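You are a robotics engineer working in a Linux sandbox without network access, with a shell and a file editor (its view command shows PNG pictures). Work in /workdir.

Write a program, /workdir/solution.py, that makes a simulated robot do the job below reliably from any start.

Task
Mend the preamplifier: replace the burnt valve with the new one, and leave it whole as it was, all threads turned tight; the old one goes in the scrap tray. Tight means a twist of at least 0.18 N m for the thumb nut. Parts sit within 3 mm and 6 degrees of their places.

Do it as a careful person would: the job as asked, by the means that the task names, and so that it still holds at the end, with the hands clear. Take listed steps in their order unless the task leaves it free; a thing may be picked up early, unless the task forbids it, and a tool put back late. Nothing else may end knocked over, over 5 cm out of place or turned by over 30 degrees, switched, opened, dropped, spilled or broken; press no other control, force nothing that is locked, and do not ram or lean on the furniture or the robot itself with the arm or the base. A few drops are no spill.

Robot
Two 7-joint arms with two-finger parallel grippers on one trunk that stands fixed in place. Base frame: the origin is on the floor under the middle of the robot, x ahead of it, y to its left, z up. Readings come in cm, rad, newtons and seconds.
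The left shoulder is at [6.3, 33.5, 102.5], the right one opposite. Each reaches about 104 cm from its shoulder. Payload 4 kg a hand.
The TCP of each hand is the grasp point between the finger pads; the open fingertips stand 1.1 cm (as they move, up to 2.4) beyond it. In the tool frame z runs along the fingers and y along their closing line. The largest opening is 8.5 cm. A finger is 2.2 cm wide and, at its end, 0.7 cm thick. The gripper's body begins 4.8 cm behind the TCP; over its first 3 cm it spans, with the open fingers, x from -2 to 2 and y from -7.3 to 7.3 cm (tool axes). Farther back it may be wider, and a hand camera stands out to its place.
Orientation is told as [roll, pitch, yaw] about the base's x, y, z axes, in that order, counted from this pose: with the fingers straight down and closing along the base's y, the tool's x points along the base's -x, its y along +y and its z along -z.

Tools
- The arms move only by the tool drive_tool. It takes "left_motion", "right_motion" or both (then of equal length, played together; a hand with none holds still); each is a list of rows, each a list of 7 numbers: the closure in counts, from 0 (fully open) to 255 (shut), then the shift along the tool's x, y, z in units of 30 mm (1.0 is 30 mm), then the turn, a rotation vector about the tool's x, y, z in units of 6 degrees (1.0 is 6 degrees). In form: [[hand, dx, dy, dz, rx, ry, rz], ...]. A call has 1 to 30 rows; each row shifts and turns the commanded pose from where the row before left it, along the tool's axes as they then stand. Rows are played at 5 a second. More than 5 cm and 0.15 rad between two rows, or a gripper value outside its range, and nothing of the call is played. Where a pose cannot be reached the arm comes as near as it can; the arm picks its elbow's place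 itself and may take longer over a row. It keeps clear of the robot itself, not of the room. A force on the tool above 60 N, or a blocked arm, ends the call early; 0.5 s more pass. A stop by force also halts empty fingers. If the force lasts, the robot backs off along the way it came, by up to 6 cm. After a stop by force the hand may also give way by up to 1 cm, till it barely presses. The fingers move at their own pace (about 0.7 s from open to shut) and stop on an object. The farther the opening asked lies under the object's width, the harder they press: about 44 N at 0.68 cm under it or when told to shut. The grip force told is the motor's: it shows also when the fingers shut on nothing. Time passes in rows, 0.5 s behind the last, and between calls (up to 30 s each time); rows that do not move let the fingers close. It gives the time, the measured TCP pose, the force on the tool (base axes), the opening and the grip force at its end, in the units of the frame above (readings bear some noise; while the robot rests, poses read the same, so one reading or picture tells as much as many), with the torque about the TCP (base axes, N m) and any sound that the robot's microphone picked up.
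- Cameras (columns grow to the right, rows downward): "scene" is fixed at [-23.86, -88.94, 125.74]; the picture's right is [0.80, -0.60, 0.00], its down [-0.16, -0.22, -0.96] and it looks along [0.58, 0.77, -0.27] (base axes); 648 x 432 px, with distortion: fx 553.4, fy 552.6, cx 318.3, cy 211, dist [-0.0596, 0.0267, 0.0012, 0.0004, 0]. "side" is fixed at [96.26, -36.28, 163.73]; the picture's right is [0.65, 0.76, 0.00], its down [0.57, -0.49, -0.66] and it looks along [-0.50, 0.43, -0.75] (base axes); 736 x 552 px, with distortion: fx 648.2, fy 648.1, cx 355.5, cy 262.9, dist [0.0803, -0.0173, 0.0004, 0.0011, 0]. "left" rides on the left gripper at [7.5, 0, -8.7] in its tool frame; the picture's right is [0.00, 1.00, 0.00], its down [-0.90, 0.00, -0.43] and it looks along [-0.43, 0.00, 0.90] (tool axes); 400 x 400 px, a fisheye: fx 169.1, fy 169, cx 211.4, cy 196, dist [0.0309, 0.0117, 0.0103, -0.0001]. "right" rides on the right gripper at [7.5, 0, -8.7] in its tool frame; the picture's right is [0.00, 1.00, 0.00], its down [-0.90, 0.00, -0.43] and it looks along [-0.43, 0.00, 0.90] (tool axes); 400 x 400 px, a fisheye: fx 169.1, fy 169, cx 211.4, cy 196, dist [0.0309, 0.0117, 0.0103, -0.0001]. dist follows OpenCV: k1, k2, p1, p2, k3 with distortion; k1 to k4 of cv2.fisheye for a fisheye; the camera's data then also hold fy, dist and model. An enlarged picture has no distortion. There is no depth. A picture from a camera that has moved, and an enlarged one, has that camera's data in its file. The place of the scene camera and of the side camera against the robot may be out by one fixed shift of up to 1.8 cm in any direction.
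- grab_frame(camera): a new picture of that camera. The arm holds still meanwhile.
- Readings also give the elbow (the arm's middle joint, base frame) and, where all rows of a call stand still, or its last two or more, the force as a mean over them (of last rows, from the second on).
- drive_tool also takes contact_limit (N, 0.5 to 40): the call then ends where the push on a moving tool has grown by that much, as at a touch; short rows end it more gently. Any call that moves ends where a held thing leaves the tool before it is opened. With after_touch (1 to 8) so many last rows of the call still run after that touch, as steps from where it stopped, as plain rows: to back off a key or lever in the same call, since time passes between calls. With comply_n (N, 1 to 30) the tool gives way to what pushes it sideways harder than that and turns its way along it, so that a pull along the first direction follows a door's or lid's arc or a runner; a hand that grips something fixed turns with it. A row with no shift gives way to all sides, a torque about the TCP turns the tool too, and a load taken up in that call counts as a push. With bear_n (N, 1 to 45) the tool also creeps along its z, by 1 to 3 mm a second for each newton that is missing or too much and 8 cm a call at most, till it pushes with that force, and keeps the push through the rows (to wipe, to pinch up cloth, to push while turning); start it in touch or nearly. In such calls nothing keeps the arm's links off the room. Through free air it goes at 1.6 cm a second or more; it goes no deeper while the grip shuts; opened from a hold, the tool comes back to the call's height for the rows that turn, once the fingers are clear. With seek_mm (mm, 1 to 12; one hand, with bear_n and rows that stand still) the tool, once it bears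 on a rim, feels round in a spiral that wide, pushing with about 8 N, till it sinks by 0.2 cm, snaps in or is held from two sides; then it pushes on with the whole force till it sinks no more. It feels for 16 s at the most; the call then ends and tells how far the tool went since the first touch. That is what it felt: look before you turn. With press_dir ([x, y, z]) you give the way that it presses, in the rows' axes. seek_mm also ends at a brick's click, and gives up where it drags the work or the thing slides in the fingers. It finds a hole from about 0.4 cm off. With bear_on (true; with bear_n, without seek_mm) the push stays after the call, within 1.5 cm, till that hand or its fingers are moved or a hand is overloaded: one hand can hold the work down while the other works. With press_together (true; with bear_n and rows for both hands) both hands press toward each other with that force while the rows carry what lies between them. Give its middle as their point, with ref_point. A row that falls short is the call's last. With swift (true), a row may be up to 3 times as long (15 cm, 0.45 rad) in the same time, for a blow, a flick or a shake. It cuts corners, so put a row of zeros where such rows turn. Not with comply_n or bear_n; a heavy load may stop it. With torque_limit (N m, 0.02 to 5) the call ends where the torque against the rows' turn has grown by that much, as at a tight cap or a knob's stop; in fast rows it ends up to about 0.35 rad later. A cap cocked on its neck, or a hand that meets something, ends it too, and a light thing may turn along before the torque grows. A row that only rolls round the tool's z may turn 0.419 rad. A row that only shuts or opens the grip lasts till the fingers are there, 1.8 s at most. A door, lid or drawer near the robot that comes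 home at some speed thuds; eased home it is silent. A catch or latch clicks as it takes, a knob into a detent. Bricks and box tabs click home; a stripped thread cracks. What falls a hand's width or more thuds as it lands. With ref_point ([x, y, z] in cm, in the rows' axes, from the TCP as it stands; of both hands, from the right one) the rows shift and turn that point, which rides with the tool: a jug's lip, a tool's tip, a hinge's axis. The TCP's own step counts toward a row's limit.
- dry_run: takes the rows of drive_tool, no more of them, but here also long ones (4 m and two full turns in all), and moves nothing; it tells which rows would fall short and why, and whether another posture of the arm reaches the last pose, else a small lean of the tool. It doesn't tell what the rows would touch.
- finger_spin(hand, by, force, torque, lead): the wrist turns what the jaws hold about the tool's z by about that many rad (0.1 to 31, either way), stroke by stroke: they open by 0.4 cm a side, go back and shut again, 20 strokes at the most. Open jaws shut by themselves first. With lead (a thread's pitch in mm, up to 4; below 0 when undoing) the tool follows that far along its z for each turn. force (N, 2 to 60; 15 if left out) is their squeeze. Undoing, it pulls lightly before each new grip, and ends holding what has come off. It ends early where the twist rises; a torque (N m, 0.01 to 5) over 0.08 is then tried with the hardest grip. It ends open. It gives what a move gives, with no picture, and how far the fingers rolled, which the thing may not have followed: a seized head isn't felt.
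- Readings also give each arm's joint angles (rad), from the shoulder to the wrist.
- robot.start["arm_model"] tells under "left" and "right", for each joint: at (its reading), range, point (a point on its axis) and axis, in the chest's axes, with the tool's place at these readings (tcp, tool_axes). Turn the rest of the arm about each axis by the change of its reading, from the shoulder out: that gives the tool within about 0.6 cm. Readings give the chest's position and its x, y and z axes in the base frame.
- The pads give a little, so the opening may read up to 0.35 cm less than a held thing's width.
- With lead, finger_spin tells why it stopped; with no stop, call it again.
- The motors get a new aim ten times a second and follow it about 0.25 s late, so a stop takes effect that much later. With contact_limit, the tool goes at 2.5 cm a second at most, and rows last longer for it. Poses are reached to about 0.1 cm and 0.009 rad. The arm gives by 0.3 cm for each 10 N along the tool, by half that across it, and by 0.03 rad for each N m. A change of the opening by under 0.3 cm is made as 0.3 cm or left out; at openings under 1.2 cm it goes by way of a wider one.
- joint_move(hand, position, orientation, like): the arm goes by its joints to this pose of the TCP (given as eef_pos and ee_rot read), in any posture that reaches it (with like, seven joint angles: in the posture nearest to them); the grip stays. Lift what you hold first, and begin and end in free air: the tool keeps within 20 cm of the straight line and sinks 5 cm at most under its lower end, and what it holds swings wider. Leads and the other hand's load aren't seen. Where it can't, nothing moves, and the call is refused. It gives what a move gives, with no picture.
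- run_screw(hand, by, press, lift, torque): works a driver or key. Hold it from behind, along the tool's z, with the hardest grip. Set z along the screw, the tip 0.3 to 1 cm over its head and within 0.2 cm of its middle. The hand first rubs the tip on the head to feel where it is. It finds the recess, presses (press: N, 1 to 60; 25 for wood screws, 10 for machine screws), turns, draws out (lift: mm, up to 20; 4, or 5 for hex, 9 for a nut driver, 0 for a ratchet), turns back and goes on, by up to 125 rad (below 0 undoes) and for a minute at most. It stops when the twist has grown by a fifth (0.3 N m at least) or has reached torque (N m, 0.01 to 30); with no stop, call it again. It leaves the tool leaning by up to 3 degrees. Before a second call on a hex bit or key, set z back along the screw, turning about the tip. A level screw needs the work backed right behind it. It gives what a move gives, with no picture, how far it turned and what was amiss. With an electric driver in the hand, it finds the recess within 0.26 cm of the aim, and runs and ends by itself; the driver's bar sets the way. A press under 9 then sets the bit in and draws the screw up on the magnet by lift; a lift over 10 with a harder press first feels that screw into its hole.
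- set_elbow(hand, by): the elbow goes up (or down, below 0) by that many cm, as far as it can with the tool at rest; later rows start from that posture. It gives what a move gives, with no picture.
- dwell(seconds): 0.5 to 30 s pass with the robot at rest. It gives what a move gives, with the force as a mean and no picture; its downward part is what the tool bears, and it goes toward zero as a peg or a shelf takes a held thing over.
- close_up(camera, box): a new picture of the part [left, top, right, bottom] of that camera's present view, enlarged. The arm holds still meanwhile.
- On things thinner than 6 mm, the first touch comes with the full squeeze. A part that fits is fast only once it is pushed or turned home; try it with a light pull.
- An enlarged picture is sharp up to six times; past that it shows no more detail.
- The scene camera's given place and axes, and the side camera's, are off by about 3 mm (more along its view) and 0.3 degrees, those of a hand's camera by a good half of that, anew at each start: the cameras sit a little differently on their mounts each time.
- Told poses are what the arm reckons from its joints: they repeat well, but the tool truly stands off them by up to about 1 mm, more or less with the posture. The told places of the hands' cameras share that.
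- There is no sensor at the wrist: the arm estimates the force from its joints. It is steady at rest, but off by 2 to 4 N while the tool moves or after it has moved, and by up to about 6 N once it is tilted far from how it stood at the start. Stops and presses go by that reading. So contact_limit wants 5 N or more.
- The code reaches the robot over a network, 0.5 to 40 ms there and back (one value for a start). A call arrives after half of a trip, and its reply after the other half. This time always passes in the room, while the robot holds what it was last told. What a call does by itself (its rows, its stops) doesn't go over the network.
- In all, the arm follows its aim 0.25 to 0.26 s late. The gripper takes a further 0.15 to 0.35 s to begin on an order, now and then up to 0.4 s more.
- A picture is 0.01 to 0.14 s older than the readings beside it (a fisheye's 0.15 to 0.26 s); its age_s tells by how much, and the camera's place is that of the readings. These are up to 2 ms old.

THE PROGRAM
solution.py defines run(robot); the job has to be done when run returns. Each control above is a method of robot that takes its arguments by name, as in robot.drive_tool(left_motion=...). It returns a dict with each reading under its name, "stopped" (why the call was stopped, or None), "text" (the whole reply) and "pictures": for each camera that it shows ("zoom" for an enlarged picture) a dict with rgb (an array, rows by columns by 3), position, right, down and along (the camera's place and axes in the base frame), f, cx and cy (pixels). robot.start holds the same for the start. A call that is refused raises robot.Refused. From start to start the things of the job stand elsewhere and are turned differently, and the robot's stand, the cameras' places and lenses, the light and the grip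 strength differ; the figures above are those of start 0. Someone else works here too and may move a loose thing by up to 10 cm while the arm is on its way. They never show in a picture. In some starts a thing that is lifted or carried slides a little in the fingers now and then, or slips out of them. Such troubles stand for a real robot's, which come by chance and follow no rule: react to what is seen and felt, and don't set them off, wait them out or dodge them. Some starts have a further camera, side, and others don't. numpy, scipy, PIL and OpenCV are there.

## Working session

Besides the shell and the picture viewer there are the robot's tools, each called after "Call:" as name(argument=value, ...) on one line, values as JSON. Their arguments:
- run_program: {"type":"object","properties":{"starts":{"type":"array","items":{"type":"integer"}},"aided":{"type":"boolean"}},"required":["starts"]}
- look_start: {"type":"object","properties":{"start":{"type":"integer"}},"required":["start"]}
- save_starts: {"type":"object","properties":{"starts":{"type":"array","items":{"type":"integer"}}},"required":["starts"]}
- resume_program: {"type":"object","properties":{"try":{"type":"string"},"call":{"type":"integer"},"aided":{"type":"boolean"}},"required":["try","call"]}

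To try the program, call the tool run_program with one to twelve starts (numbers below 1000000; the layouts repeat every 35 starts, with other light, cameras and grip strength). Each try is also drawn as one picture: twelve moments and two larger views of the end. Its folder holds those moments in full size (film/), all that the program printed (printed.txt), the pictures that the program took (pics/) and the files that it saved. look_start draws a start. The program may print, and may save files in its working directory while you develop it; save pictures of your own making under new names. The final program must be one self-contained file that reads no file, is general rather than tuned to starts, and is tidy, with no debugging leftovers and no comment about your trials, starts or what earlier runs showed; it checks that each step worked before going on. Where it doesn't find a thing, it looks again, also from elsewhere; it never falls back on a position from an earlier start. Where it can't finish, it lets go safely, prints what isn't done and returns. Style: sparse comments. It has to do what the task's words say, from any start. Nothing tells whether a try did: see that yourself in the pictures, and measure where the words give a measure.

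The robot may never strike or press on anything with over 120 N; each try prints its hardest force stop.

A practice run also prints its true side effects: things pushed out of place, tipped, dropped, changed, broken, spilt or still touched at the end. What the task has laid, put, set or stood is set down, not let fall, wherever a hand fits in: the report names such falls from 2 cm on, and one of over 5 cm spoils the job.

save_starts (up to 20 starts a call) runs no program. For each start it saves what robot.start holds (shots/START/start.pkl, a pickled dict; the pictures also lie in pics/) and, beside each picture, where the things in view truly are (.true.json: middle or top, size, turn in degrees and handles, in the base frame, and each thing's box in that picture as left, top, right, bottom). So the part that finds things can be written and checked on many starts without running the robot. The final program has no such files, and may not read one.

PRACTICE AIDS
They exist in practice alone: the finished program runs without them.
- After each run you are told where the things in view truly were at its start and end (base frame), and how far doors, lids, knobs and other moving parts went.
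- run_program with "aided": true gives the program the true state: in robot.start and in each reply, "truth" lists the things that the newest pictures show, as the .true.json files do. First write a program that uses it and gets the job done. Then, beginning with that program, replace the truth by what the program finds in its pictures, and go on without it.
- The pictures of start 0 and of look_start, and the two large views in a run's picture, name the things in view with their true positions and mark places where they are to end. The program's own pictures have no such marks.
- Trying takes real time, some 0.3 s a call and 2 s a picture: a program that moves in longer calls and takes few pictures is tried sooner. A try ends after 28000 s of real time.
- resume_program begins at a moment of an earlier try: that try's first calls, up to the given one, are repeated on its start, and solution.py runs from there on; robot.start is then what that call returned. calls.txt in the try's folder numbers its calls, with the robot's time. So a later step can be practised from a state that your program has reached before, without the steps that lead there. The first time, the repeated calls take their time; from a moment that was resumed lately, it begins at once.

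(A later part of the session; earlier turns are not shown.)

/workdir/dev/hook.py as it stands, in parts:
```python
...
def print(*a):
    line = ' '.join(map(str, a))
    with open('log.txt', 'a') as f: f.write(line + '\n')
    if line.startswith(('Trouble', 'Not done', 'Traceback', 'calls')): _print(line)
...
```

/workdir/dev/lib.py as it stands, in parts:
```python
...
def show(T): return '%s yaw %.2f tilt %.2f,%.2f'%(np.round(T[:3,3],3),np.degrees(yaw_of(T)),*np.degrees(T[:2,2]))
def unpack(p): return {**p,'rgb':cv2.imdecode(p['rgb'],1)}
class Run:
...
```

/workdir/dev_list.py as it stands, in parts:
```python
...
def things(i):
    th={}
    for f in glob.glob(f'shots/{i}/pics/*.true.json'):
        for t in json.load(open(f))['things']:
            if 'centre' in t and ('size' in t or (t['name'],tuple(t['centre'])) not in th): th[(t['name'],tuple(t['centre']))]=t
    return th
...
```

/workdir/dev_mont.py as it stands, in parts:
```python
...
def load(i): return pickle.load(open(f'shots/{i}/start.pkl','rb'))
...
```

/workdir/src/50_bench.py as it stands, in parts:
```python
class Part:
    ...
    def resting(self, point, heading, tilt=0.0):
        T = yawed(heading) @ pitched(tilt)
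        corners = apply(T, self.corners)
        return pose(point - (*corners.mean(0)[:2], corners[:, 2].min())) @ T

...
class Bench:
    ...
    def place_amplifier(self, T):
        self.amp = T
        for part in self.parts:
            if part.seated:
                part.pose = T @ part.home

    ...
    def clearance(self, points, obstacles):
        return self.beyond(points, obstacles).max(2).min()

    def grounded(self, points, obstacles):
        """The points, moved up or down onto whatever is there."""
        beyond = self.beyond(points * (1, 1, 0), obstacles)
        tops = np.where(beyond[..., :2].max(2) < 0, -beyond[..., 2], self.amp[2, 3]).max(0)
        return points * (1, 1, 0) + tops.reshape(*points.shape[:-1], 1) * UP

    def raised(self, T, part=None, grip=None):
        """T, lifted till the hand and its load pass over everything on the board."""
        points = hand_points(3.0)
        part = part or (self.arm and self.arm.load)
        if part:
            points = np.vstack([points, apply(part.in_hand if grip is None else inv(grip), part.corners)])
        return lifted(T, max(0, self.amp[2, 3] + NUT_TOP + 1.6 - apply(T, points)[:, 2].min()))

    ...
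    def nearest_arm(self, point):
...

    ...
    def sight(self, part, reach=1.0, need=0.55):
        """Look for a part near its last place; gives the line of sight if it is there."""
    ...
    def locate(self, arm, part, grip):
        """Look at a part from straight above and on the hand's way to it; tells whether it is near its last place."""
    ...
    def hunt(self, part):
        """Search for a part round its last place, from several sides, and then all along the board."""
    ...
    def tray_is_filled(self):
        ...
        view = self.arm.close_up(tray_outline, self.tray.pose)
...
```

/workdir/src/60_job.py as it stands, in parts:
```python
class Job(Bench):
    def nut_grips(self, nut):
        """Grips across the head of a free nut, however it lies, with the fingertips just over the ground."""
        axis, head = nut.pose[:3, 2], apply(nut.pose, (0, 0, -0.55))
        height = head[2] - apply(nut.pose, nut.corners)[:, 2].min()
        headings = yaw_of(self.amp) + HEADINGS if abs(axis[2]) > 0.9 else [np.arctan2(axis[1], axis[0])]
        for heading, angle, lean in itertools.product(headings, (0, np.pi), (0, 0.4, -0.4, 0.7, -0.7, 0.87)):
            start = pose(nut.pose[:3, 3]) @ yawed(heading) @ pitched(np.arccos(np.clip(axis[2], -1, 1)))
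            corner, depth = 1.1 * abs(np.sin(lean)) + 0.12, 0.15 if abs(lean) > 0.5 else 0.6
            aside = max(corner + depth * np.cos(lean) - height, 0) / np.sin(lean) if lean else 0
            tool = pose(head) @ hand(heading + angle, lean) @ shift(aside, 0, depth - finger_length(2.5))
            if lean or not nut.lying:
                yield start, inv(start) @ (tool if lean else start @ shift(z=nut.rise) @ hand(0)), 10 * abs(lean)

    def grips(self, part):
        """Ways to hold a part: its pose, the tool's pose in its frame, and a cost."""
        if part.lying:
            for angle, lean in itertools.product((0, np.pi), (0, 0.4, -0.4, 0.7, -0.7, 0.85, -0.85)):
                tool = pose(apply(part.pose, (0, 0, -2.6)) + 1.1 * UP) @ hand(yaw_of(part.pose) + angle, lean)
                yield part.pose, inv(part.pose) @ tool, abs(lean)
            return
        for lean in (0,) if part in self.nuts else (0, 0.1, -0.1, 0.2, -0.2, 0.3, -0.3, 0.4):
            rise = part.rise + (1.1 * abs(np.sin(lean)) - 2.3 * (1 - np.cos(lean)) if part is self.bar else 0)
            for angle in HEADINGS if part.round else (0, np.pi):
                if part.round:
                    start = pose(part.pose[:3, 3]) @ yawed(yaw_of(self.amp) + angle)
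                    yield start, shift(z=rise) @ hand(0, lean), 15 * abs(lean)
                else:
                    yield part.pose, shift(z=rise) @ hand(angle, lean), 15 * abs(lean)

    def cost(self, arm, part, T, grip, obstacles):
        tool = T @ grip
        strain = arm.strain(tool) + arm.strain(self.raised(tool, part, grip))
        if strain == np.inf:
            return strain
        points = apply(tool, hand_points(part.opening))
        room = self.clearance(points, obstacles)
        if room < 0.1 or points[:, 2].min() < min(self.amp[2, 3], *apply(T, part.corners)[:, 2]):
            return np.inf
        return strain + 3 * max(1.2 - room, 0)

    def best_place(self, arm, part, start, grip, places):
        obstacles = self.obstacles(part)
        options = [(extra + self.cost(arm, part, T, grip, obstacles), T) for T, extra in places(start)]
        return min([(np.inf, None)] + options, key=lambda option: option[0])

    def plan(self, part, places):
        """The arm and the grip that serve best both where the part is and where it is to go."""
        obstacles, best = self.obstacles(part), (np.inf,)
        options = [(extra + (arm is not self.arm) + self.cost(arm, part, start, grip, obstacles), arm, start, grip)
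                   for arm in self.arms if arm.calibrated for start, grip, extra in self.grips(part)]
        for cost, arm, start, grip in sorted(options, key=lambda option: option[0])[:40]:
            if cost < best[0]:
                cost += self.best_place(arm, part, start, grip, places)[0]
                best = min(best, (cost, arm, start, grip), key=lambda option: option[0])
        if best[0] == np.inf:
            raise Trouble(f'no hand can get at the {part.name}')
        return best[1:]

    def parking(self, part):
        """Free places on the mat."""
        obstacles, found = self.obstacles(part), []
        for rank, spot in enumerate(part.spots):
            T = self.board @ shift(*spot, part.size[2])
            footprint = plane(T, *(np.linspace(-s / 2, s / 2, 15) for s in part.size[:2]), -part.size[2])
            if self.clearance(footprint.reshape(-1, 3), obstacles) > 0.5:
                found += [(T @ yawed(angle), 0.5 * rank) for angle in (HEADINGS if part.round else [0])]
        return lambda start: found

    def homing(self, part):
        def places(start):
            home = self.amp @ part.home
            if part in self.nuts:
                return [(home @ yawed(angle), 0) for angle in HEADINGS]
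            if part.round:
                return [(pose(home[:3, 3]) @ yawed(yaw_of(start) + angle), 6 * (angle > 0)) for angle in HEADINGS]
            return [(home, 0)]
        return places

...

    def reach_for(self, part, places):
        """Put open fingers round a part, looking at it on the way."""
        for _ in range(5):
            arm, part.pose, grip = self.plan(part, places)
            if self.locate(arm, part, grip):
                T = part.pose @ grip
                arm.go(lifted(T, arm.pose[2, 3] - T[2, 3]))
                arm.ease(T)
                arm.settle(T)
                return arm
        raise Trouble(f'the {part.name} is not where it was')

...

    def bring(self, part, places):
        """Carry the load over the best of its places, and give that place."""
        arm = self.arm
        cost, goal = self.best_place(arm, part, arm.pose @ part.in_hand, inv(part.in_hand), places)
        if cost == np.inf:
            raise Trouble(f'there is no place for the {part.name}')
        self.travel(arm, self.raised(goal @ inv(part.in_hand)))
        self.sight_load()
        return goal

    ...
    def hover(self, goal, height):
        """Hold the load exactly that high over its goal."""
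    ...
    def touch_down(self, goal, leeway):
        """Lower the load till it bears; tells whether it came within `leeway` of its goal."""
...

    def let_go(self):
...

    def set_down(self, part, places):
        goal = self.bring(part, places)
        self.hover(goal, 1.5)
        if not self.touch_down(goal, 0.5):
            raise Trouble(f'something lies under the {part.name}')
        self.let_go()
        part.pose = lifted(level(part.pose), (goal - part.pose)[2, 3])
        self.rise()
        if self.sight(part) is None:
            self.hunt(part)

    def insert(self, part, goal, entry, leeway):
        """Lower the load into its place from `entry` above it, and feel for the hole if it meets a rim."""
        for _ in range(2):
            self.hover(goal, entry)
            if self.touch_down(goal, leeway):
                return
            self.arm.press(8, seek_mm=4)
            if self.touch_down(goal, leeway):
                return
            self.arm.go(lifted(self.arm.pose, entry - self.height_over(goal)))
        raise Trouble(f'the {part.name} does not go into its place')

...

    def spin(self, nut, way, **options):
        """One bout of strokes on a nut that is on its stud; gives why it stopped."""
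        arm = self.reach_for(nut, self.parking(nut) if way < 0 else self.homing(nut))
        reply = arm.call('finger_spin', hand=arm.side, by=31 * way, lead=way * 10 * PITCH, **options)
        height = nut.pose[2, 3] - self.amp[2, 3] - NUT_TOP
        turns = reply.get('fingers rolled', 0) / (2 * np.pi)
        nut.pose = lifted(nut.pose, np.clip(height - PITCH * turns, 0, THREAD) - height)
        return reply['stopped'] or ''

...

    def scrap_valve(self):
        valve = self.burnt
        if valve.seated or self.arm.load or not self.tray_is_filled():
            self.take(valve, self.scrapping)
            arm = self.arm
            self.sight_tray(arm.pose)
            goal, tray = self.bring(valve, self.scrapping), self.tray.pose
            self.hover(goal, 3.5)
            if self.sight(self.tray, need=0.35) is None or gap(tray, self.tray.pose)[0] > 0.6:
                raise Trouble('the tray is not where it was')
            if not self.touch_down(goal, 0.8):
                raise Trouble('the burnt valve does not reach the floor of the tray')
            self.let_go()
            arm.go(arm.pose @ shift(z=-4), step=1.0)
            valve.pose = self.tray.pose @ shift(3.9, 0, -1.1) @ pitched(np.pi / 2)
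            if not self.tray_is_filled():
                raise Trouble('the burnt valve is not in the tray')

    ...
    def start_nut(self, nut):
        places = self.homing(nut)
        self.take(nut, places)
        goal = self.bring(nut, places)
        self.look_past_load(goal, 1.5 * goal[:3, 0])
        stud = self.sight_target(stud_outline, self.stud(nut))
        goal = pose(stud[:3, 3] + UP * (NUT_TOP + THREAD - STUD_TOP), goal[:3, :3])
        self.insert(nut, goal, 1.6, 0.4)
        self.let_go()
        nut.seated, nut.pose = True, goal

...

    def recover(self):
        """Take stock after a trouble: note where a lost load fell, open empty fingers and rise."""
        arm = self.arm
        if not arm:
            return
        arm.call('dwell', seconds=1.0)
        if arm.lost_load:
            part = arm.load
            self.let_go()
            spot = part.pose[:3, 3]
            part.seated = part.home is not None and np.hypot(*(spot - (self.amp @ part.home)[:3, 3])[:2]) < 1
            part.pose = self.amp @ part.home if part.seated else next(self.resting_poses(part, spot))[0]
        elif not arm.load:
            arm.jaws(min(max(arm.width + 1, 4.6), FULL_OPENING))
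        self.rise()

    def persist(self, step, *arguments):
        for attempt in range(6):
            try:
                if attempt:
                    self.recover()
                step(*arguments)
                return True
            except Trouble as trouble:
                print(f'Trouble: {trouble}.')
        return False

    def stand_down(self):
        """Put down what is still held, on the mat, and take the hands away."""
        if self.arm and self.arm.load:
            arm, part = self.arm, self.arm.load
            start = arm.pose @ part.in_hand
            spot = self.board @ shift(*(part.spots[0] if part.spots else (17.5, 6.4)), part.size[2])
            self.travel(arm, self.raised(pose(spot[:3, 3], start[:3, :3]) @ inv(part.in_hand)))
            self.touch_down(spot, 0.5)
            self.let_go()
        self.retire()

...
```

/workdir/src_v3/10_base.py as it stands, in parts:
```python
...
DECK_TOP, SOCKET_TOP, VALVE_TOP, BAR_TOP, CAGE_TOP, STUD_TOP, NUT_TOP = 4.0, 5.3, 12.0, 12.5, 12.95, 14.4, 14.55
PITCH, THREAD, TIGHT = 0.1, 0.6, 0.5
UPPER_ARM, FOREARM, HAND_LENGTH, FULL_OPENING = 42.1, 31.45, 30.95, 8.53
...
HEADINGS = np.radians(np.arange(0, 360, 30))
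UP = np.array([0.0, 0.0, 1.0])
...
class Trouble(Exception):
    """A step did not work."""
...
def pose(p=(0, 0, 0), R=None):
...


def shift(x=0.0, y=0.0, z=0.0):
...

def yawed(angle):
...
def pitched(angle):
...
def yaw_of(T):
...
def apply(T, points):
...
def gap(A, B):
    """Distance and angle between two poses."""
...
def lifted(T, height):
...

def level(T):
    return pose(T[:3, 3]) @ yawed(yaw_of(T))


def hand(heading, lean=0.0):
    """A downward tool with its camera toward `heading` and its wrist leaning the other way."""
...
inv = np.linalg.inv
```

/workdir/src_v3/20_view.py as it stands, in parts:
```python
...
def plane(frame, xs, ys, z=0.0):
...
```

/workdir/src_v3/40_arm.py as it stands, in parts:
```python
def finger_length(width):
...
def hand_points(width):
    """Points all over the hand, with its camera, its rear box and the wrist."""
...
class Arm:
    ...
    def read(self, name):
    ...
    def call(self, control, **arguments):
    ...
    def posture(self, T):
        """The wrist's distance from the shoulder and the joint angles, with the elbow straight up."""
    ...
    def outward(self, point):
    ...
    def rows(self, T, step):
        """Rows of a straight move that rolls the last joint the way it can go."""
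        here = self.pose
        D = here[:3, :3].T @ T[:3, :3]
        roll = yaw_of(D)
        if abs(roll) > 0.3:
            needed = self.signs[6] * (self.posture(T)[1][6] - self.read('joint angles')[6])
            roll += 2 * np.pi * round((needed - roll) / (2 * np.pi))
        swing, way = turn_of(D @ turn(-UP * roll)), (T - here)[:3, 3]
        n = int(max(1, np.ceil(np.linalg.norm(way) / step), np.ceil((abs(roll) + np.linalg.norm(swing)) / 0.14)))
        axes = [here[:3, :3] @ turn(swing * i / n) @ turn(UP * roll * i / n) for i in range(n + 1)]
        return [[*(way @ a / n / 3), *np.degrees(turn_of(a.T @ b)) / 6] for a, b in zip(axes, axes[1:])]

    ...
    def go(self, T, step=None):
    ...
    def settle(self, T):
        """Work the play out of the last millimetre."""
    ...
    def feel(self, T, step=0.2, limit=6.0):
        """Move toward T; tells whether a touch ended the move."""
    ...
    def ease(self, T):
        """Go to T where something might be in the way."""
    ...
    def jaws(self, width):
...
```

```bash
cd /workdir && cp src_v3/60_job.py src/60_job.py && cat > dev/ed.py <<'EOF'
def sub(path, a, b):
    s = open(path).read()
    assert s.count(a) == 1, (path, a, s.count(a))
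    open(path, 'w').write(s.replace(a, b))
def between(path, a, b, new):
    s = open(path).read()
    assert s.count(a) == 1, (path, a, s.count(a))
    i = s.index(a); j = s.index(b, i) if b else len(s)
    open(path, 'w').write(s[:i] + new + s[j:])
B, J, A, S, F, V, Z, D = ['/workdir/src/%s.py' % n for n in '50_bench 60_job 40_arm 30_shapes 35_fit 20_view 10_base 45_board'.split()]
EOF
python - <<'EOF'
exec(open('dev/ed.py').read())
between(J, "    def grips", "    def best_place", '''    def nut_grips(self, nut):
        """Grips across a nut's head, however it lies, with the fingertips down to the ground."""
        axis, head = nut.pose[:3, 2], apply(nut.pose, (0, 0, -0.55))
        tilt, height = np.arccos(np.clip(axis[2], -1, 1)), head[2] - apply(nut.pose, nut.corners)[:, 2].min()
        headings = yaw_of(self.amp) + HEADINGS if abs(axis[2]) > 0.9 else [np.arctan2(axis[1], axis[0])]
        leans = (0,) if nut.seated else (0, 0.4, -0.4, 0.7, -0.7, 0.87)
        for heading, angle, lean in itertools.product(headings, (0, np.pi) if nut.lying else (0,), leans):
            depth, aside = height, 0
            if lean:
                depth = 0.15 if abs(lean) > 0.5 else 0.6
                aside = max(1.1 * abs(np.sin(lean)) + depth * np.cos(lean) + 0.12 - height, 0) / np.sin(lean)
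            start = pose(nut.pose[:3, 3]) @ yawed(heading) @ pitched(tilt)
            tool = pose(head) @ hand(heading + angle, lean) @ shift(aside, 0, depth - finger_length(2.5))
            yield start, inv(start) @ tool, abs(lean) * (1 if nut.lying else 15)

    def grips(self, part):
        """Ways to hold a part: its pose, the tool's pose in its frame, and a cost."""
        if part in self.nuts:
            yield from self.nut_grips(part)
        elif part.lying:
            for angle, lean in itertools.product((0, np.pi), (0, 0.4, -0.4, 0.7, -0.7, 0.85, -0.85)):
                tool = pose(apply(part.pose, (0, 0, -2.6)) + 1.1 * UP) @ hand(yaw_of(part.pose) + angle, lean)
                yield part.pose, inv(part.pose) @ tool, abs(lean)
        else:
            for lean, angle in itertools.product(LEANS, HEADINGS if part.round else (0, np.pi)):
                rise = part.rise + part.thin * (1.1 * abs(np.sin(lean)) - 2.3 * (1 - np.cos(lean)))
                if part.round:
                    start = pose(part.pose[:3, 3]) @ yawed(yaw_of(self.amp) + angle)
                    yield start, shift(z=rise) @ hand(0, lean), 15 * abs(lean)
                else:
                    yield part.pose, shift(z=rise) @ hand(angle, lean), 15 * abs(lean)

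    def cost(self, arm, part, T, grip, obstacles):
        tool = T @ grip
        strain = arm.strain(tool)
        if strain == np.inf:
            return strain
        points = apply(lifted(tool, 0.3 * part.thin), hand_points(part.opening))
        if points[:, 2].min() < min(self.amp[2, 3], *apply(T, part.corners)[:, 2]):
            return np.inf
        room = self.clearance(points, obstacles)
        if room < 0.1:
            return np.inf
        return strain + arm.strain(self.raised(tool, part, grip)) + 3 * max(1.2 - room, 0)

''')
sub(J, "key=lambda option: option[0])[:40]:", "key=lambda option: option[0]):")
between(J, "    def parking", "    def homing", '''    def parking(self, part):
        """Free places on the mat. A nut that cannot be righted at one go may be laid on its side there."""
        obstacles, found = self.obstacles(part), []
        for rank, spot in enumerate(part.spots):
            T = self.board @ shift(*spot)
            if self.clearance(plane(T, *(np.linspace(-s / 2, s / 2, 15) for s in part.size[:2])), obstacles) < 0.5:
                continue
            for heading in yaw_of(T) + (HEADINGS if part.round else np.zeros(1)):
                found.append((part.resting(T[:3, 3], heading), 0.5 * rank))
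                if part in self.nuts and part.lying:
                    awkward = 1 + np.cos(heading - self.nearest_arm(T[:3, 3]).outward(T[:3, 3]))
                    found.append((part.resting(T[:3, 3], heading, np.pi / 2), 0.5 * rank + 20 + 5 * awkward))
        return lambda start: found

''')
between(J, "    def reach_for", "    def bring", '''    def reach_for(self, part, places, lift=0.0):
        """Put open fingers round a part, looking at it on the way and feeling for the ground beside a thin one."""
        for _ in range(5):
            arm, part.pose, grip = self.plan(part, places)
            if self.locate(arm, part, grip):
                T = lifted(part.pose @ grip, lift)
                arm.go(at_height(T, arm.pose))
                if part.thin and not part.seated:
                    arm.ease(lifted(T, 0.7))
                    if arm.feel(lifted(T, -0.5)):
                        T = lifted(at_height(T, arm.pose), 0.3)
                    arm.go(T)
                else:
                    arm.ease(T)
                arm.settle(T)
                return arm
        raise Trouble(f'the {part.name} is not where it was')

    @staticmethod
    def grasp(arm, part):
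        arm.jaws(0)
        if abs(arm.width - part.size[1] + 0.1) > 0.35:
            raise Trouble(f'the fingers missed the {part.name}')
        part.in_hand = inv(arm.pose) @ part.pose
        part.in_hand[1, 3] = 0
        arm.load, part.seated = part, False

    def take(self, part, places):
        if not (self.arm and self.arm.load):
            self.grasp(self.reach_for(part, places), part)
            self.arm.go(lifted(self.arm.pose, 3.0), step=0.4)
        self.rise()

''')
between(J, "    def set_down", "    def insert", '''    def set_down(self, part, places):
        goal, turned_over = self.bring(part, places), part.lying
        self.hover(goal, 1.5)
        if not self.touch_down(goal, 0.5):
            part.spots = part.spots[1:] + part.spots[:1]
            raise Trouble(f'something lies under the {part.name}')
        self.let_go()
        part.pose = goal
        self.rise()
        if turned_over or self.sight(part) is None:
            self.hunt(part)

''')
between(J, "    def spin", "    def scrap_valve", '''    def undone(self, nut):
        """How far a nut has come up its thread."""
        return nut.pose[2, 3] - self.amp[2, 3] - NUT_TOP

    def spin(self, nut, way, **options):
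        """One bout of strokes on a nut that is on its stud; gives why it stopped."""
        if way > 0:
            arm = self.reach_for(nut, self.homing(nut), 0.4)
        else:
            arm = self.reach_for(nut, self.parking(nut), max(0.4 - self.undone(nut), 0))
        if not nut.seated:
            raise Trouble(f'the {nut.name} is off its stud')
        reply = arm.call('finger_spin', hand=arm.side, by=31 * way, lead=way * 10 * PITCH, **options)
        height, turns = self.undone(nut), reply.get('fingers rolled', 0) / (2 * np.pi)
        nut.pose = lifted(nut.pose, np.clip(height - PITCH * turns, 0, THREAD) - height)
        return reply['stopped'] or ''

    def unscrew(self, nut):
        """Undo a nut till a light pull takes it off. Once it is loose, a rising twist hints at the thread's end."""
        stopped = ''
        for _ in range(10):
            loose = self.undone(nut) > 0.05 and not stopped
            stopped = self.spin(nut, -1, force=25, **({'torque': 0.07} if loose else {}))
            if stopped or self.undone(nut) > THREAD - 0.1:
                on_stud, nut.pose = nut.pose, lifted(nut.pose, 0.45 * ('come off' in stopped))
                self.grasp(self.arm, nut)
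                if not self.arm.feel(lifted(self.arm.pose, 1.2), 0.1, 8.0):
                    return
                self.arm.load, nut.seated, nut.pose = None, True, on_stud
            self.arm.jaws(nut.opening)
        raise Trouble(f'the {nut.name} does not come off')

    def put_aside(self, part):
        if part in self.nuts and part.seated:
            self.unscrew(part)
        for _ in range(4):
            self.take(part, self.parking(part))
            self.set_down(part, self.parking(part))
            if not part.lying:
                return
        raise Trouble(f'the {part.name} does not stand upright')

''')
sub(J, '''        places = self.homing(nut)
        self.take(nut, places)
''', '''        if nut.lying:
            self.put_aside(nut)
        places = self.homing(nut)
        self.take(nut, places)
''')
between(J, "    def recover", "    def persist", '''    def recover(self):
        """Take stock after a trouble: open empty fingers, rise, and find a load that fell."""
        arm = self.arm
        if not arm:
            return
        arm.call('dwell', seconds=1.0)
        if arm.lost_load:
            part = self.missing = arm.load
            self.let_go()
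            spot, home = self.grounded(part.pose[:3, 3], self.obstacles(part)), self.amp @ part.home
            part.seated = np.hypot(*(spot - home[:3, 3])[:2]) < 1.5
            part.pose = home if part.seated else part.resting(spot, yaw_of(part.pose))
        elif not arm.load:
            arm.jaws(min(max(arm.width + 1, 4.6), FULL_OPENING))
        self.rise()
        if self.missing and not (self.missing is self.burnt and self.tray_is_filled()):
            self.hunt(self.missing)
        self.missing = None

''')
sub(J, '''        """Put down what is still held, on the mat, and take the hands away."""
''', '''        """Put down what is still held, on the mat, and take the hands away."""
        self.missing = None
''')
sub(Z, '''def level(T):''', '''def at_height(T, other):
    return lifted(T, (other - T)[2, 3])


def level(T):''')
sub(Z, "UP = np", "LEANS = (0, 0.1, -0.1, 0.2, -0.2, 0.3, -0.3, 0.4)\nUP = np")
EOF
cat > dev/t13.py <<'EOF'
# righting plans over layouts
exec(open('dev/lib.py').read())
sys.path.insert(0,'.'); from dev_list import things
class R: pass
rng=np.random.default_rng(1)
for i in [int(a) for a in sys.argv[1:]] or range(35):
    r=R(); r.start=pickle.load(open(f'shots/{i}/start.pkl','rb')); ch=[t for k,t in things(i).items() if k[0]=='preamplifier chassis'][0]
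    j=Job(r); A=shift(*ch['centre'][:2],76.9)@yawed(np.radians(ch['yaw']))@shift(y=-1.9)
    j.place_amplifier(A); j.board=A; j.new.pose, j.tray.pose = A @ shift(17.5, 6.4, 7.9), A @ shift(27.2, -1.6, 3.0)
    for a in j.arms: a.calibrated=np.hypot(*(A[:3,3]-a.shoulder)[:2])<84
    out='%d %s'%(i,''.join(a.side[0] for a in j.arms if a.calibrated)); t=time.time()
    for k,(x,y) in ((0,(-17,1)),(0,(-14,0)),(0,(-6,1)),(1,(15,-3)),(1,(19,-5))):
      out+=' |'
      for tilt in (0,0.75,np.pi/2,np.pi/2,np.pi):
        j.place_amplifier(A)
        for n in j.nuts: n.seated=True
        j.place_amplifier(A)
        p=j.nuts[k]; p.seated=False; p.pose=p.resting(j.grounded(apply(A,(x,y,0)),j.obstacles(p)),rng.uniform(0,6.3),tilt); j.arm=None; s=''
        for rnd in range(4):
            pl=j.parking(p)
            try: arm,start,grip=j.plan(p,pl)
            except Trouble: s='X' if not rnd else 'x'; break
            j.arm=arm; c,p.pose=j.best_place(arm,p,start,grip,pl)
            if not p.lying: s=str(rnd+1); break
        out+=s or 'L'
    print(out,round(time.time()-t,1),flush=True)
EOF
python dev/t6.py 2>&1 | cut -c1-190
```

```text
0 lr |l 0>60 @-20 |l 60>30 @17 |l 0>0 |l 0>0 |l 0>17 L49 |r 180>180 |l 0>0 |l 0>0 |l 60>0 |l 30>0 2.4
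1 lr |l 0>60 @-20 |r 30>60 @31 |l 0>0 |l 0>0 |r 180>180 L49 |r 180>180 |l 0>0 |l 0>0 |l 60>0 |r 60>30 2.0
2 lr |l 0>60 @-19 |l 60>30 @17 |l 0>0 |l 0>0 |l 0>17 L49 |r 180>180 L11 |l 0>0 |l 0>0 |l 60>0 |l 30>0 2.2
3 r |r 120>90 @-20 |r 30>60 @31 |r 180>180 |r 180>180 L11 |r 180>180 L49 |r 180>180 |r 180>180 L11 |r 180>180 |r 60>60 |r 60>30 2.2
4 lr |l 0>60 @-20 |l 30>30 @17 |l 0>0 |l 0>0 |l 0>17 L49 |r 180>180 |l 0>0 |l 0>0 |l 60>0 |l 30>0 2.1
5 lr |l 0>60 @-20 |l 0>30 @-28 |l 0>0 |l 0>0 |l 0>17 L49 |r 150>150 L11 |l 0>0 |l 0>0 |l 60>0 |l 90>60 1.7
6 lr |l 0>60 @-20 |l 0>30 @-28 c8 |l 0>0 |l 0>0 |l 180>0 L44 |r 150>150 L11 |l 0>0 |l 0>0 |l 60>0 |l 30>0 2.0
7 lr |l 0>60 @-20 |l 120>30 @17 |l 0>0 |l 0>0 |l 0>17 L49 |l 0>0 |l 0>0 |l 0>0 |l 60>0 |l 30>0 2.3
8 lr |l 0>60 @-20 |r 180>60 @31 |l 0>0 |l 0>0 |r 180>180 L49 |r 180>180 |l 0>0 |l 0>0 |l 60>0 |r 60>30 1.9
9 lr |l 0>60 @-19 |r 30>60 @31 |l 0>0 |l 0>0 |l 0>17 L49 |r 180>180 |l 0>0 |l 0>0 |l 60>0 |r 60>30 2.0
10 lr |l 0>60 @-20 |l -30>30 @17 |l 0>0 |l 0>0 |l 0>0 L42 |l 0>0 |l 0>0 |l 0>0 |l 60>0 |l 30>0 2.5
11 lr |l 0>60 @-20 |r 30>60 @31 |l 0>0 |l 0>0 |l 0>17 L49 |r 180>180 |l 0>0 |l 0>0 |l 60>0 |r 60>30 1.9
12 lr |l 0>60 @-20 |r 180>60 @31 |l 0>0 L11 |l 0>0 L5 |r 180>180 L49 |r 180>180 |l 0>0 L5 |l 0>0 L11 |l 60>0 |r 60>30 1.8
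13 l |l 0>60 @-20 |l 30>30 @17 |l 0>0 |l 0>0 |l 180>0 L44 |l 0>0 |l 0>0 |l 0>0 |l 60>0 |l 30>0 2.0
14 lr |l 150>60 @-20 |r 30>30 @17 |l 0>0 L17 |l 0>0 L11 |r 180>180 L49 |r 180>180 |l 0>0 L11 |l 0>0 L17 |l 90>30 |r 30>30 1.9
15 r |r 60>60 @-20 |r 30>60 @31 |r 180>180 |r 180>180 |r 180>0 L38 |r 180>180 |r 180>180 |r 180>180 |r 60>60 |r 60>60 2.2
16 l |l 0>60 @-20 |l 150>30 @17 |l 0>0 |l 0>0 |l 180>0 L44 |l 0>0 |l 0>0 |l 0>0 |l 60>0 |l 30>0 1.9
17 lr |l 0>60 @-19 |l 30>30 @17 |l 0>0 |l 0>0 |l 0>17 L49 |l 30>30 L11 |l 0>0 |l 0>0 |l 60>0 |l 30>0 2.2
18 lr |l 60>90 @-20 |l 90>90 @-28 c8 |l 0>0 |l 0>0 |l 180>0 L44 |l 60>0 L22 c8 |l 0>0 |l 0>0 |l 180>0 |l 30>0 1.6
19 lr |l 0>60 @-19 |l 60>30 @17 |l 0>0 |l 0>0 |l 0>17 L49 |l 30>30 L17 |l 0>0 |l 0>0 |l 60>0 |l 30>0 1.6
20 lr |l 0>60 @-20 |l -30>30 @17 |l 0>0 |l 0>0 |l 0>17 L49 |r 180>180 |l 0>0 |l 0>0 |l 60>0 |l 30>0 2.1
21 lr |l 0>60 @-20 |l 60>30 @17 |l 0>0 |l 0>0 |l 0>17 L49 |r 180>180 |l 0>0 |l 0>0 |l 60>0 |l 30>0 2.1
22 lr |l 0>60 @-20 |r 60>30 @17 |l 0>0 L17 |l 0>0 L11 |r 180>180 L49 |r 180>180 |l 0>0 L11 |l 0>0 L17 |l 120>150 |r 30>30 1.8
23 lr |l 0>60 @-20 |l 60>30 @17 |l 0>0 |l 0>0 |l 0>17 L49 |r 180>180 |l 0>0 |l 0>0 |l 60>0 |l 30>0 2.1
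24 lr |l 0>60 @-20 |l 30>30 @17 |l 0>0 |l 0>0 |l 0>17 L49 |r 180>180 |l 0>0 |l 0>0 |l 60>0 |l 30>0 2.2
25 l |l 120>60 @-20 |l 0>60 @31 |l 0>0 |l 180>180 |l 0>146 L49 |l 0>0 |l 180>180 |l 0>0 |l 90>90 |l 60>0 2.2
26 lr |l 0>60 @-20 |r 30>60 @31 |l 0>0 |l 0>0 |r 180>180 L49 |r 180>180 |l 0>0 |l 0>0 |l 60>0 |r 60>30 1.8
27 l |l 0>60 @-20 |l 30>30 @17 |l 0>0 |l 0>0 |l 180>0 L44 |l 0>0 |l 0>0 |l 0>0 |l 60>0 |l 30>0 1.5
28 lr |l 0>60 @-20 |l 60>30 @17 |l 0>0 |l 0>0 |l 0>17 L49 |r 180>180 |l 0>0 |l 0>0 |l 60>0 |l 30>0 2.0
29 lr |l 0>60 @-19 |r 150>30 @17 |l 0>0 L11 |l 0>0 L5 |r 180>180 L49 |r 180>180 |l 0>0 L5 |l 0>0 L11 |l 60>0 |r 30>30 1.8
30 lr |l 0>60 @-20 |r 90>60 @31 |l 0>0 |l 0>0 |l 0>17 L49 |r 180>180 |l 0>0 |l 0>0 |l 60>0 |r 60>60 1.8
31 lr |l 0>60 @-20 |r 30>60 @31 |l 0>0 |l 0>0 |l 0>17 L49 |r 180>180 |l 0>0 |l 0>0 |l 60>0 |r 60>30 1.9
32 lr |l 60>90 @-20 |l 60>30 @17 |l 0>0 |l 0>0 |l 0>0 L42 |l 0>0 |l 0>0 |l 0>0 |l 60>150 |l 30>0 3.4
33 lr |l 0>60 @-20 |r 30>60 @31 |l 0>0 L5 |l 0>0 |r 180>180 L49 |r 180>180 |l 0>0 |l 0>0 L5 |l 60>0 |r 60>30 1.8
34 lr |l 0>60 @-20 |r 150>30 @17 |l 0>0 L5 |l 0>0 |l 180>0 L44 |r 150>150 L11 |l 0>0 |l 0>0 L5 |l 60>0 |r 30>120 1.9
```

```bash
cd /workdir && timeout 550 python dev/t13.py 0 3 5 12 13 14 18 22 25 32
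```

```text
0 lr |12234 |1XXX3 |1X113 |12X33 |12XX3 17.8
3 r |1X12L |XXXXX |1L1XL |1X1X3 |1XX23 10.4
5 lr |12233 |1XXX3 |1X113 |1212L |1XX1L 11.1
12 lr |12333 |11X23 |11313 |1LXX3 |1XX13 12.4
13 l |11LLX |1XXXL |11X1L |12LXL |1XXLX 10.8
14 lr |1X223 |1XXX3 |1XL13 |1XLX3 |11LX3 10.7
18 lr |11LLL |1XX2L |1L11L |1XXLL |11X1L 10.6
22 lr |1X133 |1X2X3 |1X133 |11X13 |11XX3 10.5
25 l |11LXX |1XXXL |11L1L |1XXXL |11X2X 9.1
32 lr |112X3 |1XXXL |1111L |1XX1L |12X2L 15.5
```

```bash
cd /workdir && cat > dev/t14.py <<'EOF'
exec(open('dev/lib.py').read())
sys.path.insert(0,'.'); from dev_list import things
class R: pass
for i in [int(a) for a in sys.argv[1:]] or range(35):
    r=R(); r.start=pickle.load(open(f'shots/{i}/start.pkl','rb')); ch=[t for k,t in things(i).items() if k[0]=='preamplifier chassis'][0]
    j=Job(r); A=shift(*ch['centre'][:2],76.9)@yawed(np.radians(ch['yaw']))@shift(y=-1.9)
    j.place_amplifier(A); j.board=A; j.new.pose, j.tray.pose = A @ shift(17.5, 6.4, 7.9), A @ shift(27.2, -1.6, 3.0)
    for a in j.arms: a.calibrated=np.hypot(*(A[:3,3]-a.shoulder)[:2])<84
    p=j.nuts[0]; ob=j.obstacles(p); print('==',i,show(A))
    for spot in ((-19.5,-4),(-28.5,-3),(17,-5.5)):
      for arm in j.arms:
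        if not arm.calibrated: continue
        out='%s %s '%(spot,arm.side[0])
        for lean in (0.87,-0.7,-0.5):
            for h in HEADINGS:  # direction in which the wrist leans, in the board frame
                T=pose(apply(A,(*spot,1.2)))@hand(yaw_of(A)+h+np.pi*(lean>0),lean)@shift(z=-2.2)
                reach,q=arm.posture(T)
                c='r' if reach>73 else '7' if abs(q[6])>2.7 else '5' if q[5]>1.95 else '3' if q[3]>2.45 else 'o' if j.clearance(apply(T,hand_points(4.4)),ob)<0.1 else 'R' if arm.strain(j.raised(T))==np.inf else '#'
                out+=c
            out+=' '
        print(out)
print(r.start['arm_model']['left']['range'])
EOF
python dev/t14.py 0 3 13 18 25 32
```

```text
== 0 [54.9  4.6 76.9] yaw -90.00 tilt 0.00,0.00
(-19.5, -4) l oo777oo77777 oooR#oo#33#o ooo##oo##### 
(-19.5, -4) r oorrrrrrr##7 oorrrrrrr##o oorrrrrrR##7 
(-28.5, -3) l oo777oo77777 ooRRoooo#3## ####oooo#R## 
(-28.5, -3) r orrrrrrrr##7 orrrrrrrr##R #rrrrrrrrr#7 
(17, -5.5) l rrrrroo77#or rrrroooo##oR rrrroooo##o# 
(17, -5.5) r 7oo7r7oo7777 ##oooooo##3# ##oooooo##o# 
== 3 [ 55.656 -45.156  76.9  ] yaw -135.00 tilt 0.00,0.00
(-19.5, -4) r ooorrrrr##77 ooorrrrR###o oooRrrr####R 
(-28.5, -3) r oorrrrrr###7 oorrrrrr#### ##Rrrrrr###7 
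(17, -5.5) r 777777777777 ##oooooo#33# ##oooooo#33# 
== 13 [49.68  48.733 76.9  ] yaw -44.00 tilt 0.00,0.00
(-19.5, -4) l 777777773737 ooo##oo#333o ooo##oo#333# 
(-28.5, -3) l 777777777737 oo##oooo#33# ####oooo#33# 
(17, -5.5) l 5rr5oo7777oo R55ooooo##o# #Roooooo##o# 
== 18 [68.3   15.133 76.9  ] yaw -91.00 tilt 0.00,0.00
(-19.5, -4) l orrrrro#777o oorrroo####o oorrroo##R## 
(-19.5, -4) r orrrrrrrrr#o rrrrrrrrrr#7 rrrrrrrrrrrr 
(-28.5, -3) l orrrrroo#77# oorrrroo#### ##rrrooo#R## 
(-28.5, -3) r rrrrrrrrrrrR rrrrrrrrrrrr rrrrrrrrrrrr 
(17, -5.5) l rrrrrooo7#oo rrrrroooR#o# rrrrrooo7#o# 
(17, -5.5) r oorrrrro##7o ##rrrrro##o# ##rrrrro##7# 
== 25 [39.88  52.133 76.9  ] yaw -44.00 tilt 0.00,0.00
(-19.5, -4) l 777777777537 ooo##oo#3333 ooo##oo#3333 
(-28.5, -3) l 777777777377 oo##oooo#333 ####oooo#333 
(17, -5.5) l 7777o777777o ##ooooo33#o# ##oooooo##o# 
== 32 [40.3 11.  76.9] yaw -90.00 tilt 0.00,0.00
(-19.5, -4) l 777777773537 ooo##oo3353o ooo##oo3333# 
(-19.5, -4) r oorrrrrrr##7 ooorrrrrr##o ooorrrrrr##7 
(-28.5, -3) l 777777773537 oo##oooo3333 ####oooo3333 
(-28.5, -3) r oorrrrrrrr#7 oorrrrrrrr#R #Rrrrrrrrr#7 
(17, -5.5) l 7r7ooo7777oo RRooooo3##o# ##oooooo##o# 
(17, -5.5) r 777777777777 ##oooooo##33 ##oooooo##33 
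[[-3.05433, 3.05433], [-2.19911, 2.19911], [-3.05433, 3.05433], [0.03491, 2.53073], [-3.05433, 3.05433], [-2.04204, 2.04204], [-3.05433, 3.05433]]
```

```bash
cd /workdir && python - <<'EOF'
exec(open('dev/ed.py').read())
between(A, "    def posture", "    def within_reach", '''    def posture(self, T):
        """The wrist's distance from the shoulder and the joint angles, with the elbow straight up."""
        way = apply(T, (0, 0, -HAND_LENGTH)) - self.shoulder
        reach, azimuth = np.linalg.norm(way), np.arctan2(way[1], way[0])
        cosine = (UPPER_ARM ** 2 + reach ** 2 - FOREARM ** 2) / (2 * UPPER_ARM * reach)
        slant = np.arccos(way[2] / reach) - np.arccos(np.clip(cosine, -1, 1))
        bend = np.arctan2(np.hypot(*way[:2]) - UPPER_ARM * np.sin(slant), way[2] - UPPER_ARM * np.cos(slant)) - slant
        bend %= 2 * np.pi
        W = (yawed(azimuth) @ pitched(slant + bend))[:3, :3].T @ T[:3, :3]
        flex = -1 if W[0, 2] < -3 * abs(W[1, 2]) or (W[0, 2] < 0 and W[2, 0] < -2 * abs(W[2, 1])) else 1
        wrist = np.arctan2(flex * W[1, 2], flex * W[0, 2]), flex * np.arccos(W[2, 2]), np.arctan2(-flex * W[2, 1], flex * W[2, 0])
        return reach, self.signs * (-azimuth, slant, 0, bend, *wrist)

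    def strain(self, T):
        reach, q = self.posture(T)
        if reach > 73.0 or abs(q[6]) > 2.7 or abs(q[5]) > 1.95 or q[3] > 2.45:
            return np.inf
        return 0.15 * max(reach - 68, 0) ** 2 + max(abs(q[6]) - 1.6, 0) + 10 * max(0.3 - q[1], 0) + 3 * (q[5] < 0)

''')
EOF
cat > dev/t15.py <<'EOF'
exec(open('dev/lib.py').read())
class R: pass
for name in sys.argv[1:]:
    r=Run(name); rb=R(); st=dict(r.log[0][2]); st['pictures']={k:unpack(p) for k,p in st['pictures'].items()}; rb.start=st; j=Job(rb); last=None
    for n,(c,k,rep) in enumerate(r.log[1:],1):
        j.arms[0].readings.update({a:b for a,b in rep.items() if a!='pictures'})
        for a in j.arms:
            if a.pose[2,2]>-0.95 and (last is None or gap(last,a.pose)[0]>4):
                last=a.pose; print(name,n,a.side[0],np.round(a.read('joint angles'),1),np.round(a.posture(a.pose)[1],1))
EOF
python dev/t15.py 020_start0 020_start3 020_start25 020_start32 021_start8
```

```text
020_start0 15 l [ 0.2  0.5 -0.2  1.4 -0.2  1.   0.9] [ 0.4  0.5  0.   1.5 -0.3  1.   1. ]
020_start0 53 r [ 0.7  0.9 -0.2  0.7  0.3  1.8  0.6] [ 0.8  0.9 -0.   0.7  0.2  1.8  0.6]
020_start0 324 l [ 0.3  0.8 -0.7  1.5 -0.   0.2  0.6] [ 0.7  0.6  0.   1.5 -1.2  0.5  1.6]
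020_start0 328 l [ 0.3  1.  -0.7  1.6  0.1 -0.   0.7] [ 0.7  0.8  0.   1.6 -1.8  0.4  2.2]
020_start0 338 l [ 0.2  0.8 -0.8  1.6  0.1  0.1  0.6] [ 0.6  0.6  0.   1.7 -1.4  0.5  1.9]
020_start3 15 r [ 0.3  0.4  0.5  1.7  0.1  0.9 -0.8] [-0.1  0.4 -0.   1.6  0.3  0.9 -1. ]
020_start3 273 r [-1.8  0.8 -0.9  1.6 -0.2  1.3  2. ] [-1.3  0.6 -0.   1.6 -0.7  1.5  2.4]
020_start3 277 r [-1.8  1.  -0.8  1.6 -0.2  1.1  2.1] [-1.3  0.8 -0.   1.7 -0.8  1.3  2.6]
020_start3 290 r [-1.9  0.9 -0.8  1.5 -0.2  1.3  2. ] [-1.4  0.7 -0.   1.6 -0.7  1.5  2.5]
020_start25 15 l [-0.6  0.1  0.2  2.  -0.4  0.9  1.2] [-0.7  0.1  0.   2.  -0.4  0.8  1.1]
020_start25 272 l [ 0.8  1.1  1.1  1.  -0.1  1.6 -1.7] [ 0.4  0.9  0.   1.   0.7  1.8 -2.2]
020_start25 276 l [ 0.8  1.3  1.1  1.1 -0.2  1.4 -1.8] [ 0.4  1.1  0.   1.1  0.7  1.6 -2.4]
020_start25 287 l [ 0.8  1.1  1.1  1.  -0.1  1.7 -1.8] [ 0.5  1.   0.   0.9  0.7  1.8 -2.3]
020_start32 15 l [ 0.1  0.2 -0.3  1.9 -0.3  0.8  1. ] [ 0.4  0.1  0.   2.  -0.4  0.9  1.1]
020_start32 343 l [ 0.5  0.4 -0.2  1.8 -0.9  0.6  1.6] [ 0.7  0.4  0.   1.8 -1.1  0.7  1.7]
020_start32 347 l [ 0.4  0.7 -0.5  1.9 -1.2  0.2  2.1] [ 0.7  0.7  0.   1.9 -1.5  0.5  2.3]
020_start32 358 l [ 0.4  0.5 -0.3  1.9 -1.   0.5  1.7] [ 0.6  0.4  0.   1.9 -1.1  0.6  1.8]
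021_start8 16 l [ 0.3  0.7 -0.2  1.2 -0.1  1.1  0.8] [ 0.4  0.6  0.   1.2 -0.3  1.1  0.9]
021_start8 26 l [ 0.5  0.9  0.1  0.7 -0.3  1.8 -0.6] [ 0.4  0.9  0.   0.7 -0.2  1.8 -0.6]
021_start8 44 r [ 0.7  0.7  0.1  1.1  0.2  1.1 -0.9] [ 0.7  0.7 -0.   1.1  0.3  1.1 -0.9]
021_start8 54 r [ 0.6  0.9 -0.2  0.8  0.3  1.8  0.6] [ 0.7  0.9 -0.   0.7  0.2  1.8  0.6]
021_start8 791 r [-0.6  0.8 -0.5  1.4 -0.5  1.3  2. ] [-0.3  0.7 -0.   1.4 -0.8  1.4  2.2]
021_start8 795 r [-0.6  1.  -0.5  1.5 -0.5  1.1  2.1] [-0.3  0.9 -0.   1.5 -0.9  1.3  2.4]
021_start8 808 r [-0.6  0.8 -0.5  1.3 -0.5  1.3  2. ] [-0.4  0.8 -0.   1.4 -0.8  1.4  2.2]
```

```bash
cd /workdir && python dev/t6.py > /tmp/t6_old.txt 2>&1; python - <<'EOF'
exec(open('dev/ed.py').read())
between(A, "    def posture", "    def within_reach", '''    def posture(self, T):
        """The wrist's distance from the shoulder and the joint angles, with the elbow up and all roll in the last joint."""
        way = apply(T, (0, 0, -HAND_LENGTH)) - self.shoulder
        reach, azimuth = np.linalg.norm(way), np.arctan2(way[1], way[0])
        cosine = (UPPER_ARM ** 2 + reach ** 2 - FOREARM ** 2) / (2 * UPPER_ARM * reach)
        slant = np.arccos(way[2] / reach) - np.arccos(np.clip(cosine, -1, 1))
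        droop = np.pi / 2 - np.arctan2(way[2] - UPPER_ARM * np.cos(slant), np.hypot(*way[:2]) - UPPER_ARM * np.sin(slant))
        droop %= 2 * np.pi
        wrist = pitched(-droop) @ yawed(-azimuth) @ T
        roll = yaw_of(wrist @ yawed(np.pi))
        return reach, self.signs * (-azimuth, slant, 0, droop - slant, 0, np.arccos(np.clip(wrist[2, 2], -1, 1)), roll)

    def strain(self, T):
        reach, q = self.posture(T)
        if reach > 73.0 or abs(q[6]) > 2.7 or q[5] > 1.95 or q[3] > 2.45:
            return np.inf
        return 0.15 * max(reach - 68, 0) ** 2 + max(abs(q[6]) - 1.6, 0) + 10 * max(0.3 - q[1], 0)

''')
sub(A, "(self.posture(T)[1][6] - self.read('joint angles')[6])", "(self.posture(T)[1][6] - self.read('joint angles')[4::2].sum())")
sub(J, "heading), 0.5 * rank))", "heading), 2 * rank))")
sub(J, "0.5 * rank + 20", "2 * rank + 20")
EOF
python dev/t15.py 020_start0 020_start3 | head -5; python dev/t14.py 0 3 13 18 25 32; python dev/t6.py > /tmp/t6_new.txt 2>&1; cut -d'|' -f1,3,6,7 /tmp/t6_new.txt | paste - - 
```

```text
020_start0 15 l [ 0.2  0.5 -0.2  1.4 -0.2  1.   0.9] [0.4 0.5 0.  1.5 0.  1.  0.7]
020_start0 53 r [ 0.7  0.9 -0.2  0.7  0.3  1.8  0.6] [ 0.8  0.9 -0.   0.7 -0.   1.8  0.8]
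020_start0 324 l [ 0.3  0.8 -0.7  1.5 -0.   0.2  0.6] [0.7 0.6 0.  1.5 0.  0.5 0.4]
020_start0 328 l [ 0.3  1.  -0.7  1.6  0.1 -0.   0.7] [0.7 0.8 0.  1.6 0.  0.4 0.4]
020_start0 338 l [ 0.2  0.8 -0.8  1.6  0.1  0.1  0.6] [0.6 0.6 0.  1.7 0.  0.5 0.4]
== 0 [54.9  4.6 76.9] yaw -90.00 tilt 0.00,0.00
(-19.5, -4) l oo77ooo#33#o oooR#oo#37#o ooo##oo#R7## 
(-19.5, -4) r oorrrrrrr##o oorrrrrrr#77 oorrrrrrR#77 
(-28.5, -3) l ooR7oooo33## ooRRoooo#7## ####oooo#7## 
(-28.5, -3) r orrrrrrrr### orrrrrrrr#77 #rrrrrrrrr77 
(17, -5.5) l rrrrrooo##or rrrrooo77#oR rrrrooo77#o# 
(17, -5.5) r ooo5r5oo##3o ##oooooo##7# ##oooooo##7# 
== 3 [ 55.656 -45.156  76.9  ] yaw -135.00 tilt 0.00,0.00
(-19.5, -4) r ooorrrrr###o ooorrrrR##R7 oooRrrr###77 
(-28.5, -3) r oorrrrrr#### oorrrrrr##R7 ##Rrrrrr##77 
(17, -5.5) r ooo77ooo#33o ##oooooo#33# ##oooooo#77# 
== 13 [49.68  48.733 76.9  ] yaw -44.00 tilt 0.00,0.00
(-19.5, -4) l ooo7ooo#353o ooo##oo#373o ooo##oo#373# 
(-28.5, -3) l oo#77ooo333# oo##oooo#33# ####oooo#73# 
(17, -5.5) l 5rr5oooo##oo R55oooo7R#o# #Rooooo77#o# 
== 18 [68.3   15.133 76.9  ] yaw -91.00 tilt 0.00,0.00
(-19.5, -4) l orrrrro####o oorrroo##7#o oorrroo##7## 
(-19.5, -4) r orrrrrrrrr#o rrrrrrrrrr77 rrrrrrrrrrrr 
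(-28.5, -3) l orrrrroo#### oorrrroo#7R# ##rrrooo#77# 
(-28.5, -3) r rrrrrrrrrrrR rrrrrrrrrrrr rrrrrrrrrrrr 
(17, -5.5) l rrrrrooo##oo rrrrrooo7#o# rrrrrooo7#o# 
(17, -5.5) r oorrrrro##oo ##rrrrro##7# ##rrrrro##7# 
== 25 [39.88  52.133 76.9  ] yaw -44.00 tilt 0.00,0.00
(-19.5, -4) l ooo77oo#3533 ooo##oo#3333 ooo##oo#3333 
(-28.5, -3) l oo#77ooo#333 oo##oooo#373 ####oooo#373 
(17, -5.5) l o77oooo33#oo ##ooooo33#o# ##oooooo7#o# 
== 32 [40.3 11.  76.9] yaw -90.00 tilt 0.00,0.00
(-19.5, -4) l oo777oo3353o ooo##oo3353o ooo##oo3373# 
(-19.5, -4) r oorrrrrrr##o ooorrrrrr##7 ooorrrrrr##7 
(-28.5, -3) l oo#77ooo3533 oo##oooo3333 ####oooo3333 
(-28.5, -3) r oorrrrrrrr## 7orrrrrrrr#7 7Rrrrrrrrr#7 
(17, -5.5) l 5r5oooo3##oo RRooooo7##o# ##ooooo7##o# 
(17, -5.5) r oooo77oo##33 ##oooooo##33 ##oooooo##73 
[[-3.05433, 3.05433], [-2.19911, 2.19911], [-3.05433, 3.05433], [0.03491, 2.53073], [-3.05433, 3.05433], [-2.04204, 2.04204], [-3.05433, 3.05433]]
0 lr |l 60>30 @17 |l 0>17 L49 |r 180>180 	1 lr |r 150>30 @17 |r 180>180 L49 |r 180>180 
2 lr |l 60>30 @17 |l 0>17 L49 |r 180>180 L11 	3 r |r 150>30 @17 |r 180>180 L49 |r 180>180 
4 lr |l 30>30 @17 |l 0>17 L49 |r 180>180 	5 lr |l 0>30 @17 |l 0>17 L49 |r 150>150 L11 
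6 lr |r 60>30 @17 c8 |l 0>17 L49 |r 150>150 L11 	7 lr |l 120>30 @17 |l 0>17 L49 |l 0>0 
8 lr |r 180>30 @17 |r 180>180 L49 |r 180>180 	9 lr |r 150>30 @17 |l 0>17 L49 |r 180>180 
10 lr |l -30>30 @17 |l 0>17 L49 |l 0>0 	11 lr |r -150>30 @17 |r 180>180 L49 |r 180>180 
12 lr |r 180>30 @17 |r 180>180 L49 |r 180>180 	13 l |l 30>30 @17 |l 0>17 L49 |l 0>0 
14 lr |r 30>30 @17 |r 180>180 L49 |r 180>180 	15 r |r 30>30 @17 |r 180>17 L49 |r 180>180 
16 l |l 150>30 @17 |l 0>17 L49 |l 0>0 	17 lr |l 30>30 @17 |l 0>17 L49 |l 30>30 L11 
18 lr |l 90>30 @17 c9 |l 0>17 L49 |l 60>0 L22 c8 	19 lr |l 60>30 @17 |l 0>17 L49 |l 30>30 L17 
20 lr |l -30>30 @17 |l 0>17 L49 |r 180>180 	21 lr |l 60>30 @17 |l 0>17 L49 |r 180>180 
22 lr |r 60>30 @17 |r 180>180 L49 |r 180>180 	23 lr |l 60>30 @17 |l 0>17 L49 |r 180>180 
24 lr |l 30>30 @17 |l 0>17 L49 |r 180>180 	25 l |l 30>30 @17 |l 0>17 L49 |l 0>0 
26 lr |r 60>30 @17 |r 180>180 L49 |r 180>180 	27 l |l 30>30 @17 |l 0>17 L49 |l 0>0 
28 lr |l 60>30 @17 |l 0>17 L49 |r 180>180 	29 lr |r 150>30 @17 |r 180>180 L49 |r 180>180 
30 lr |r -150>30 @17 |l 0>17 L49 |r 180>180 	31 lr |r 120>30 @17 |r 180>180 L49 |r 180>180 
32 lr |l 60>30 @17 |l 0>17 L49 |l 0>0 	33 lr |r 30>30 @17 |r 180>180 L49 |r 180>180 
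34 lr |r 150>30 @17 |r 180>180 L49 |r 150>150 L11 	
```

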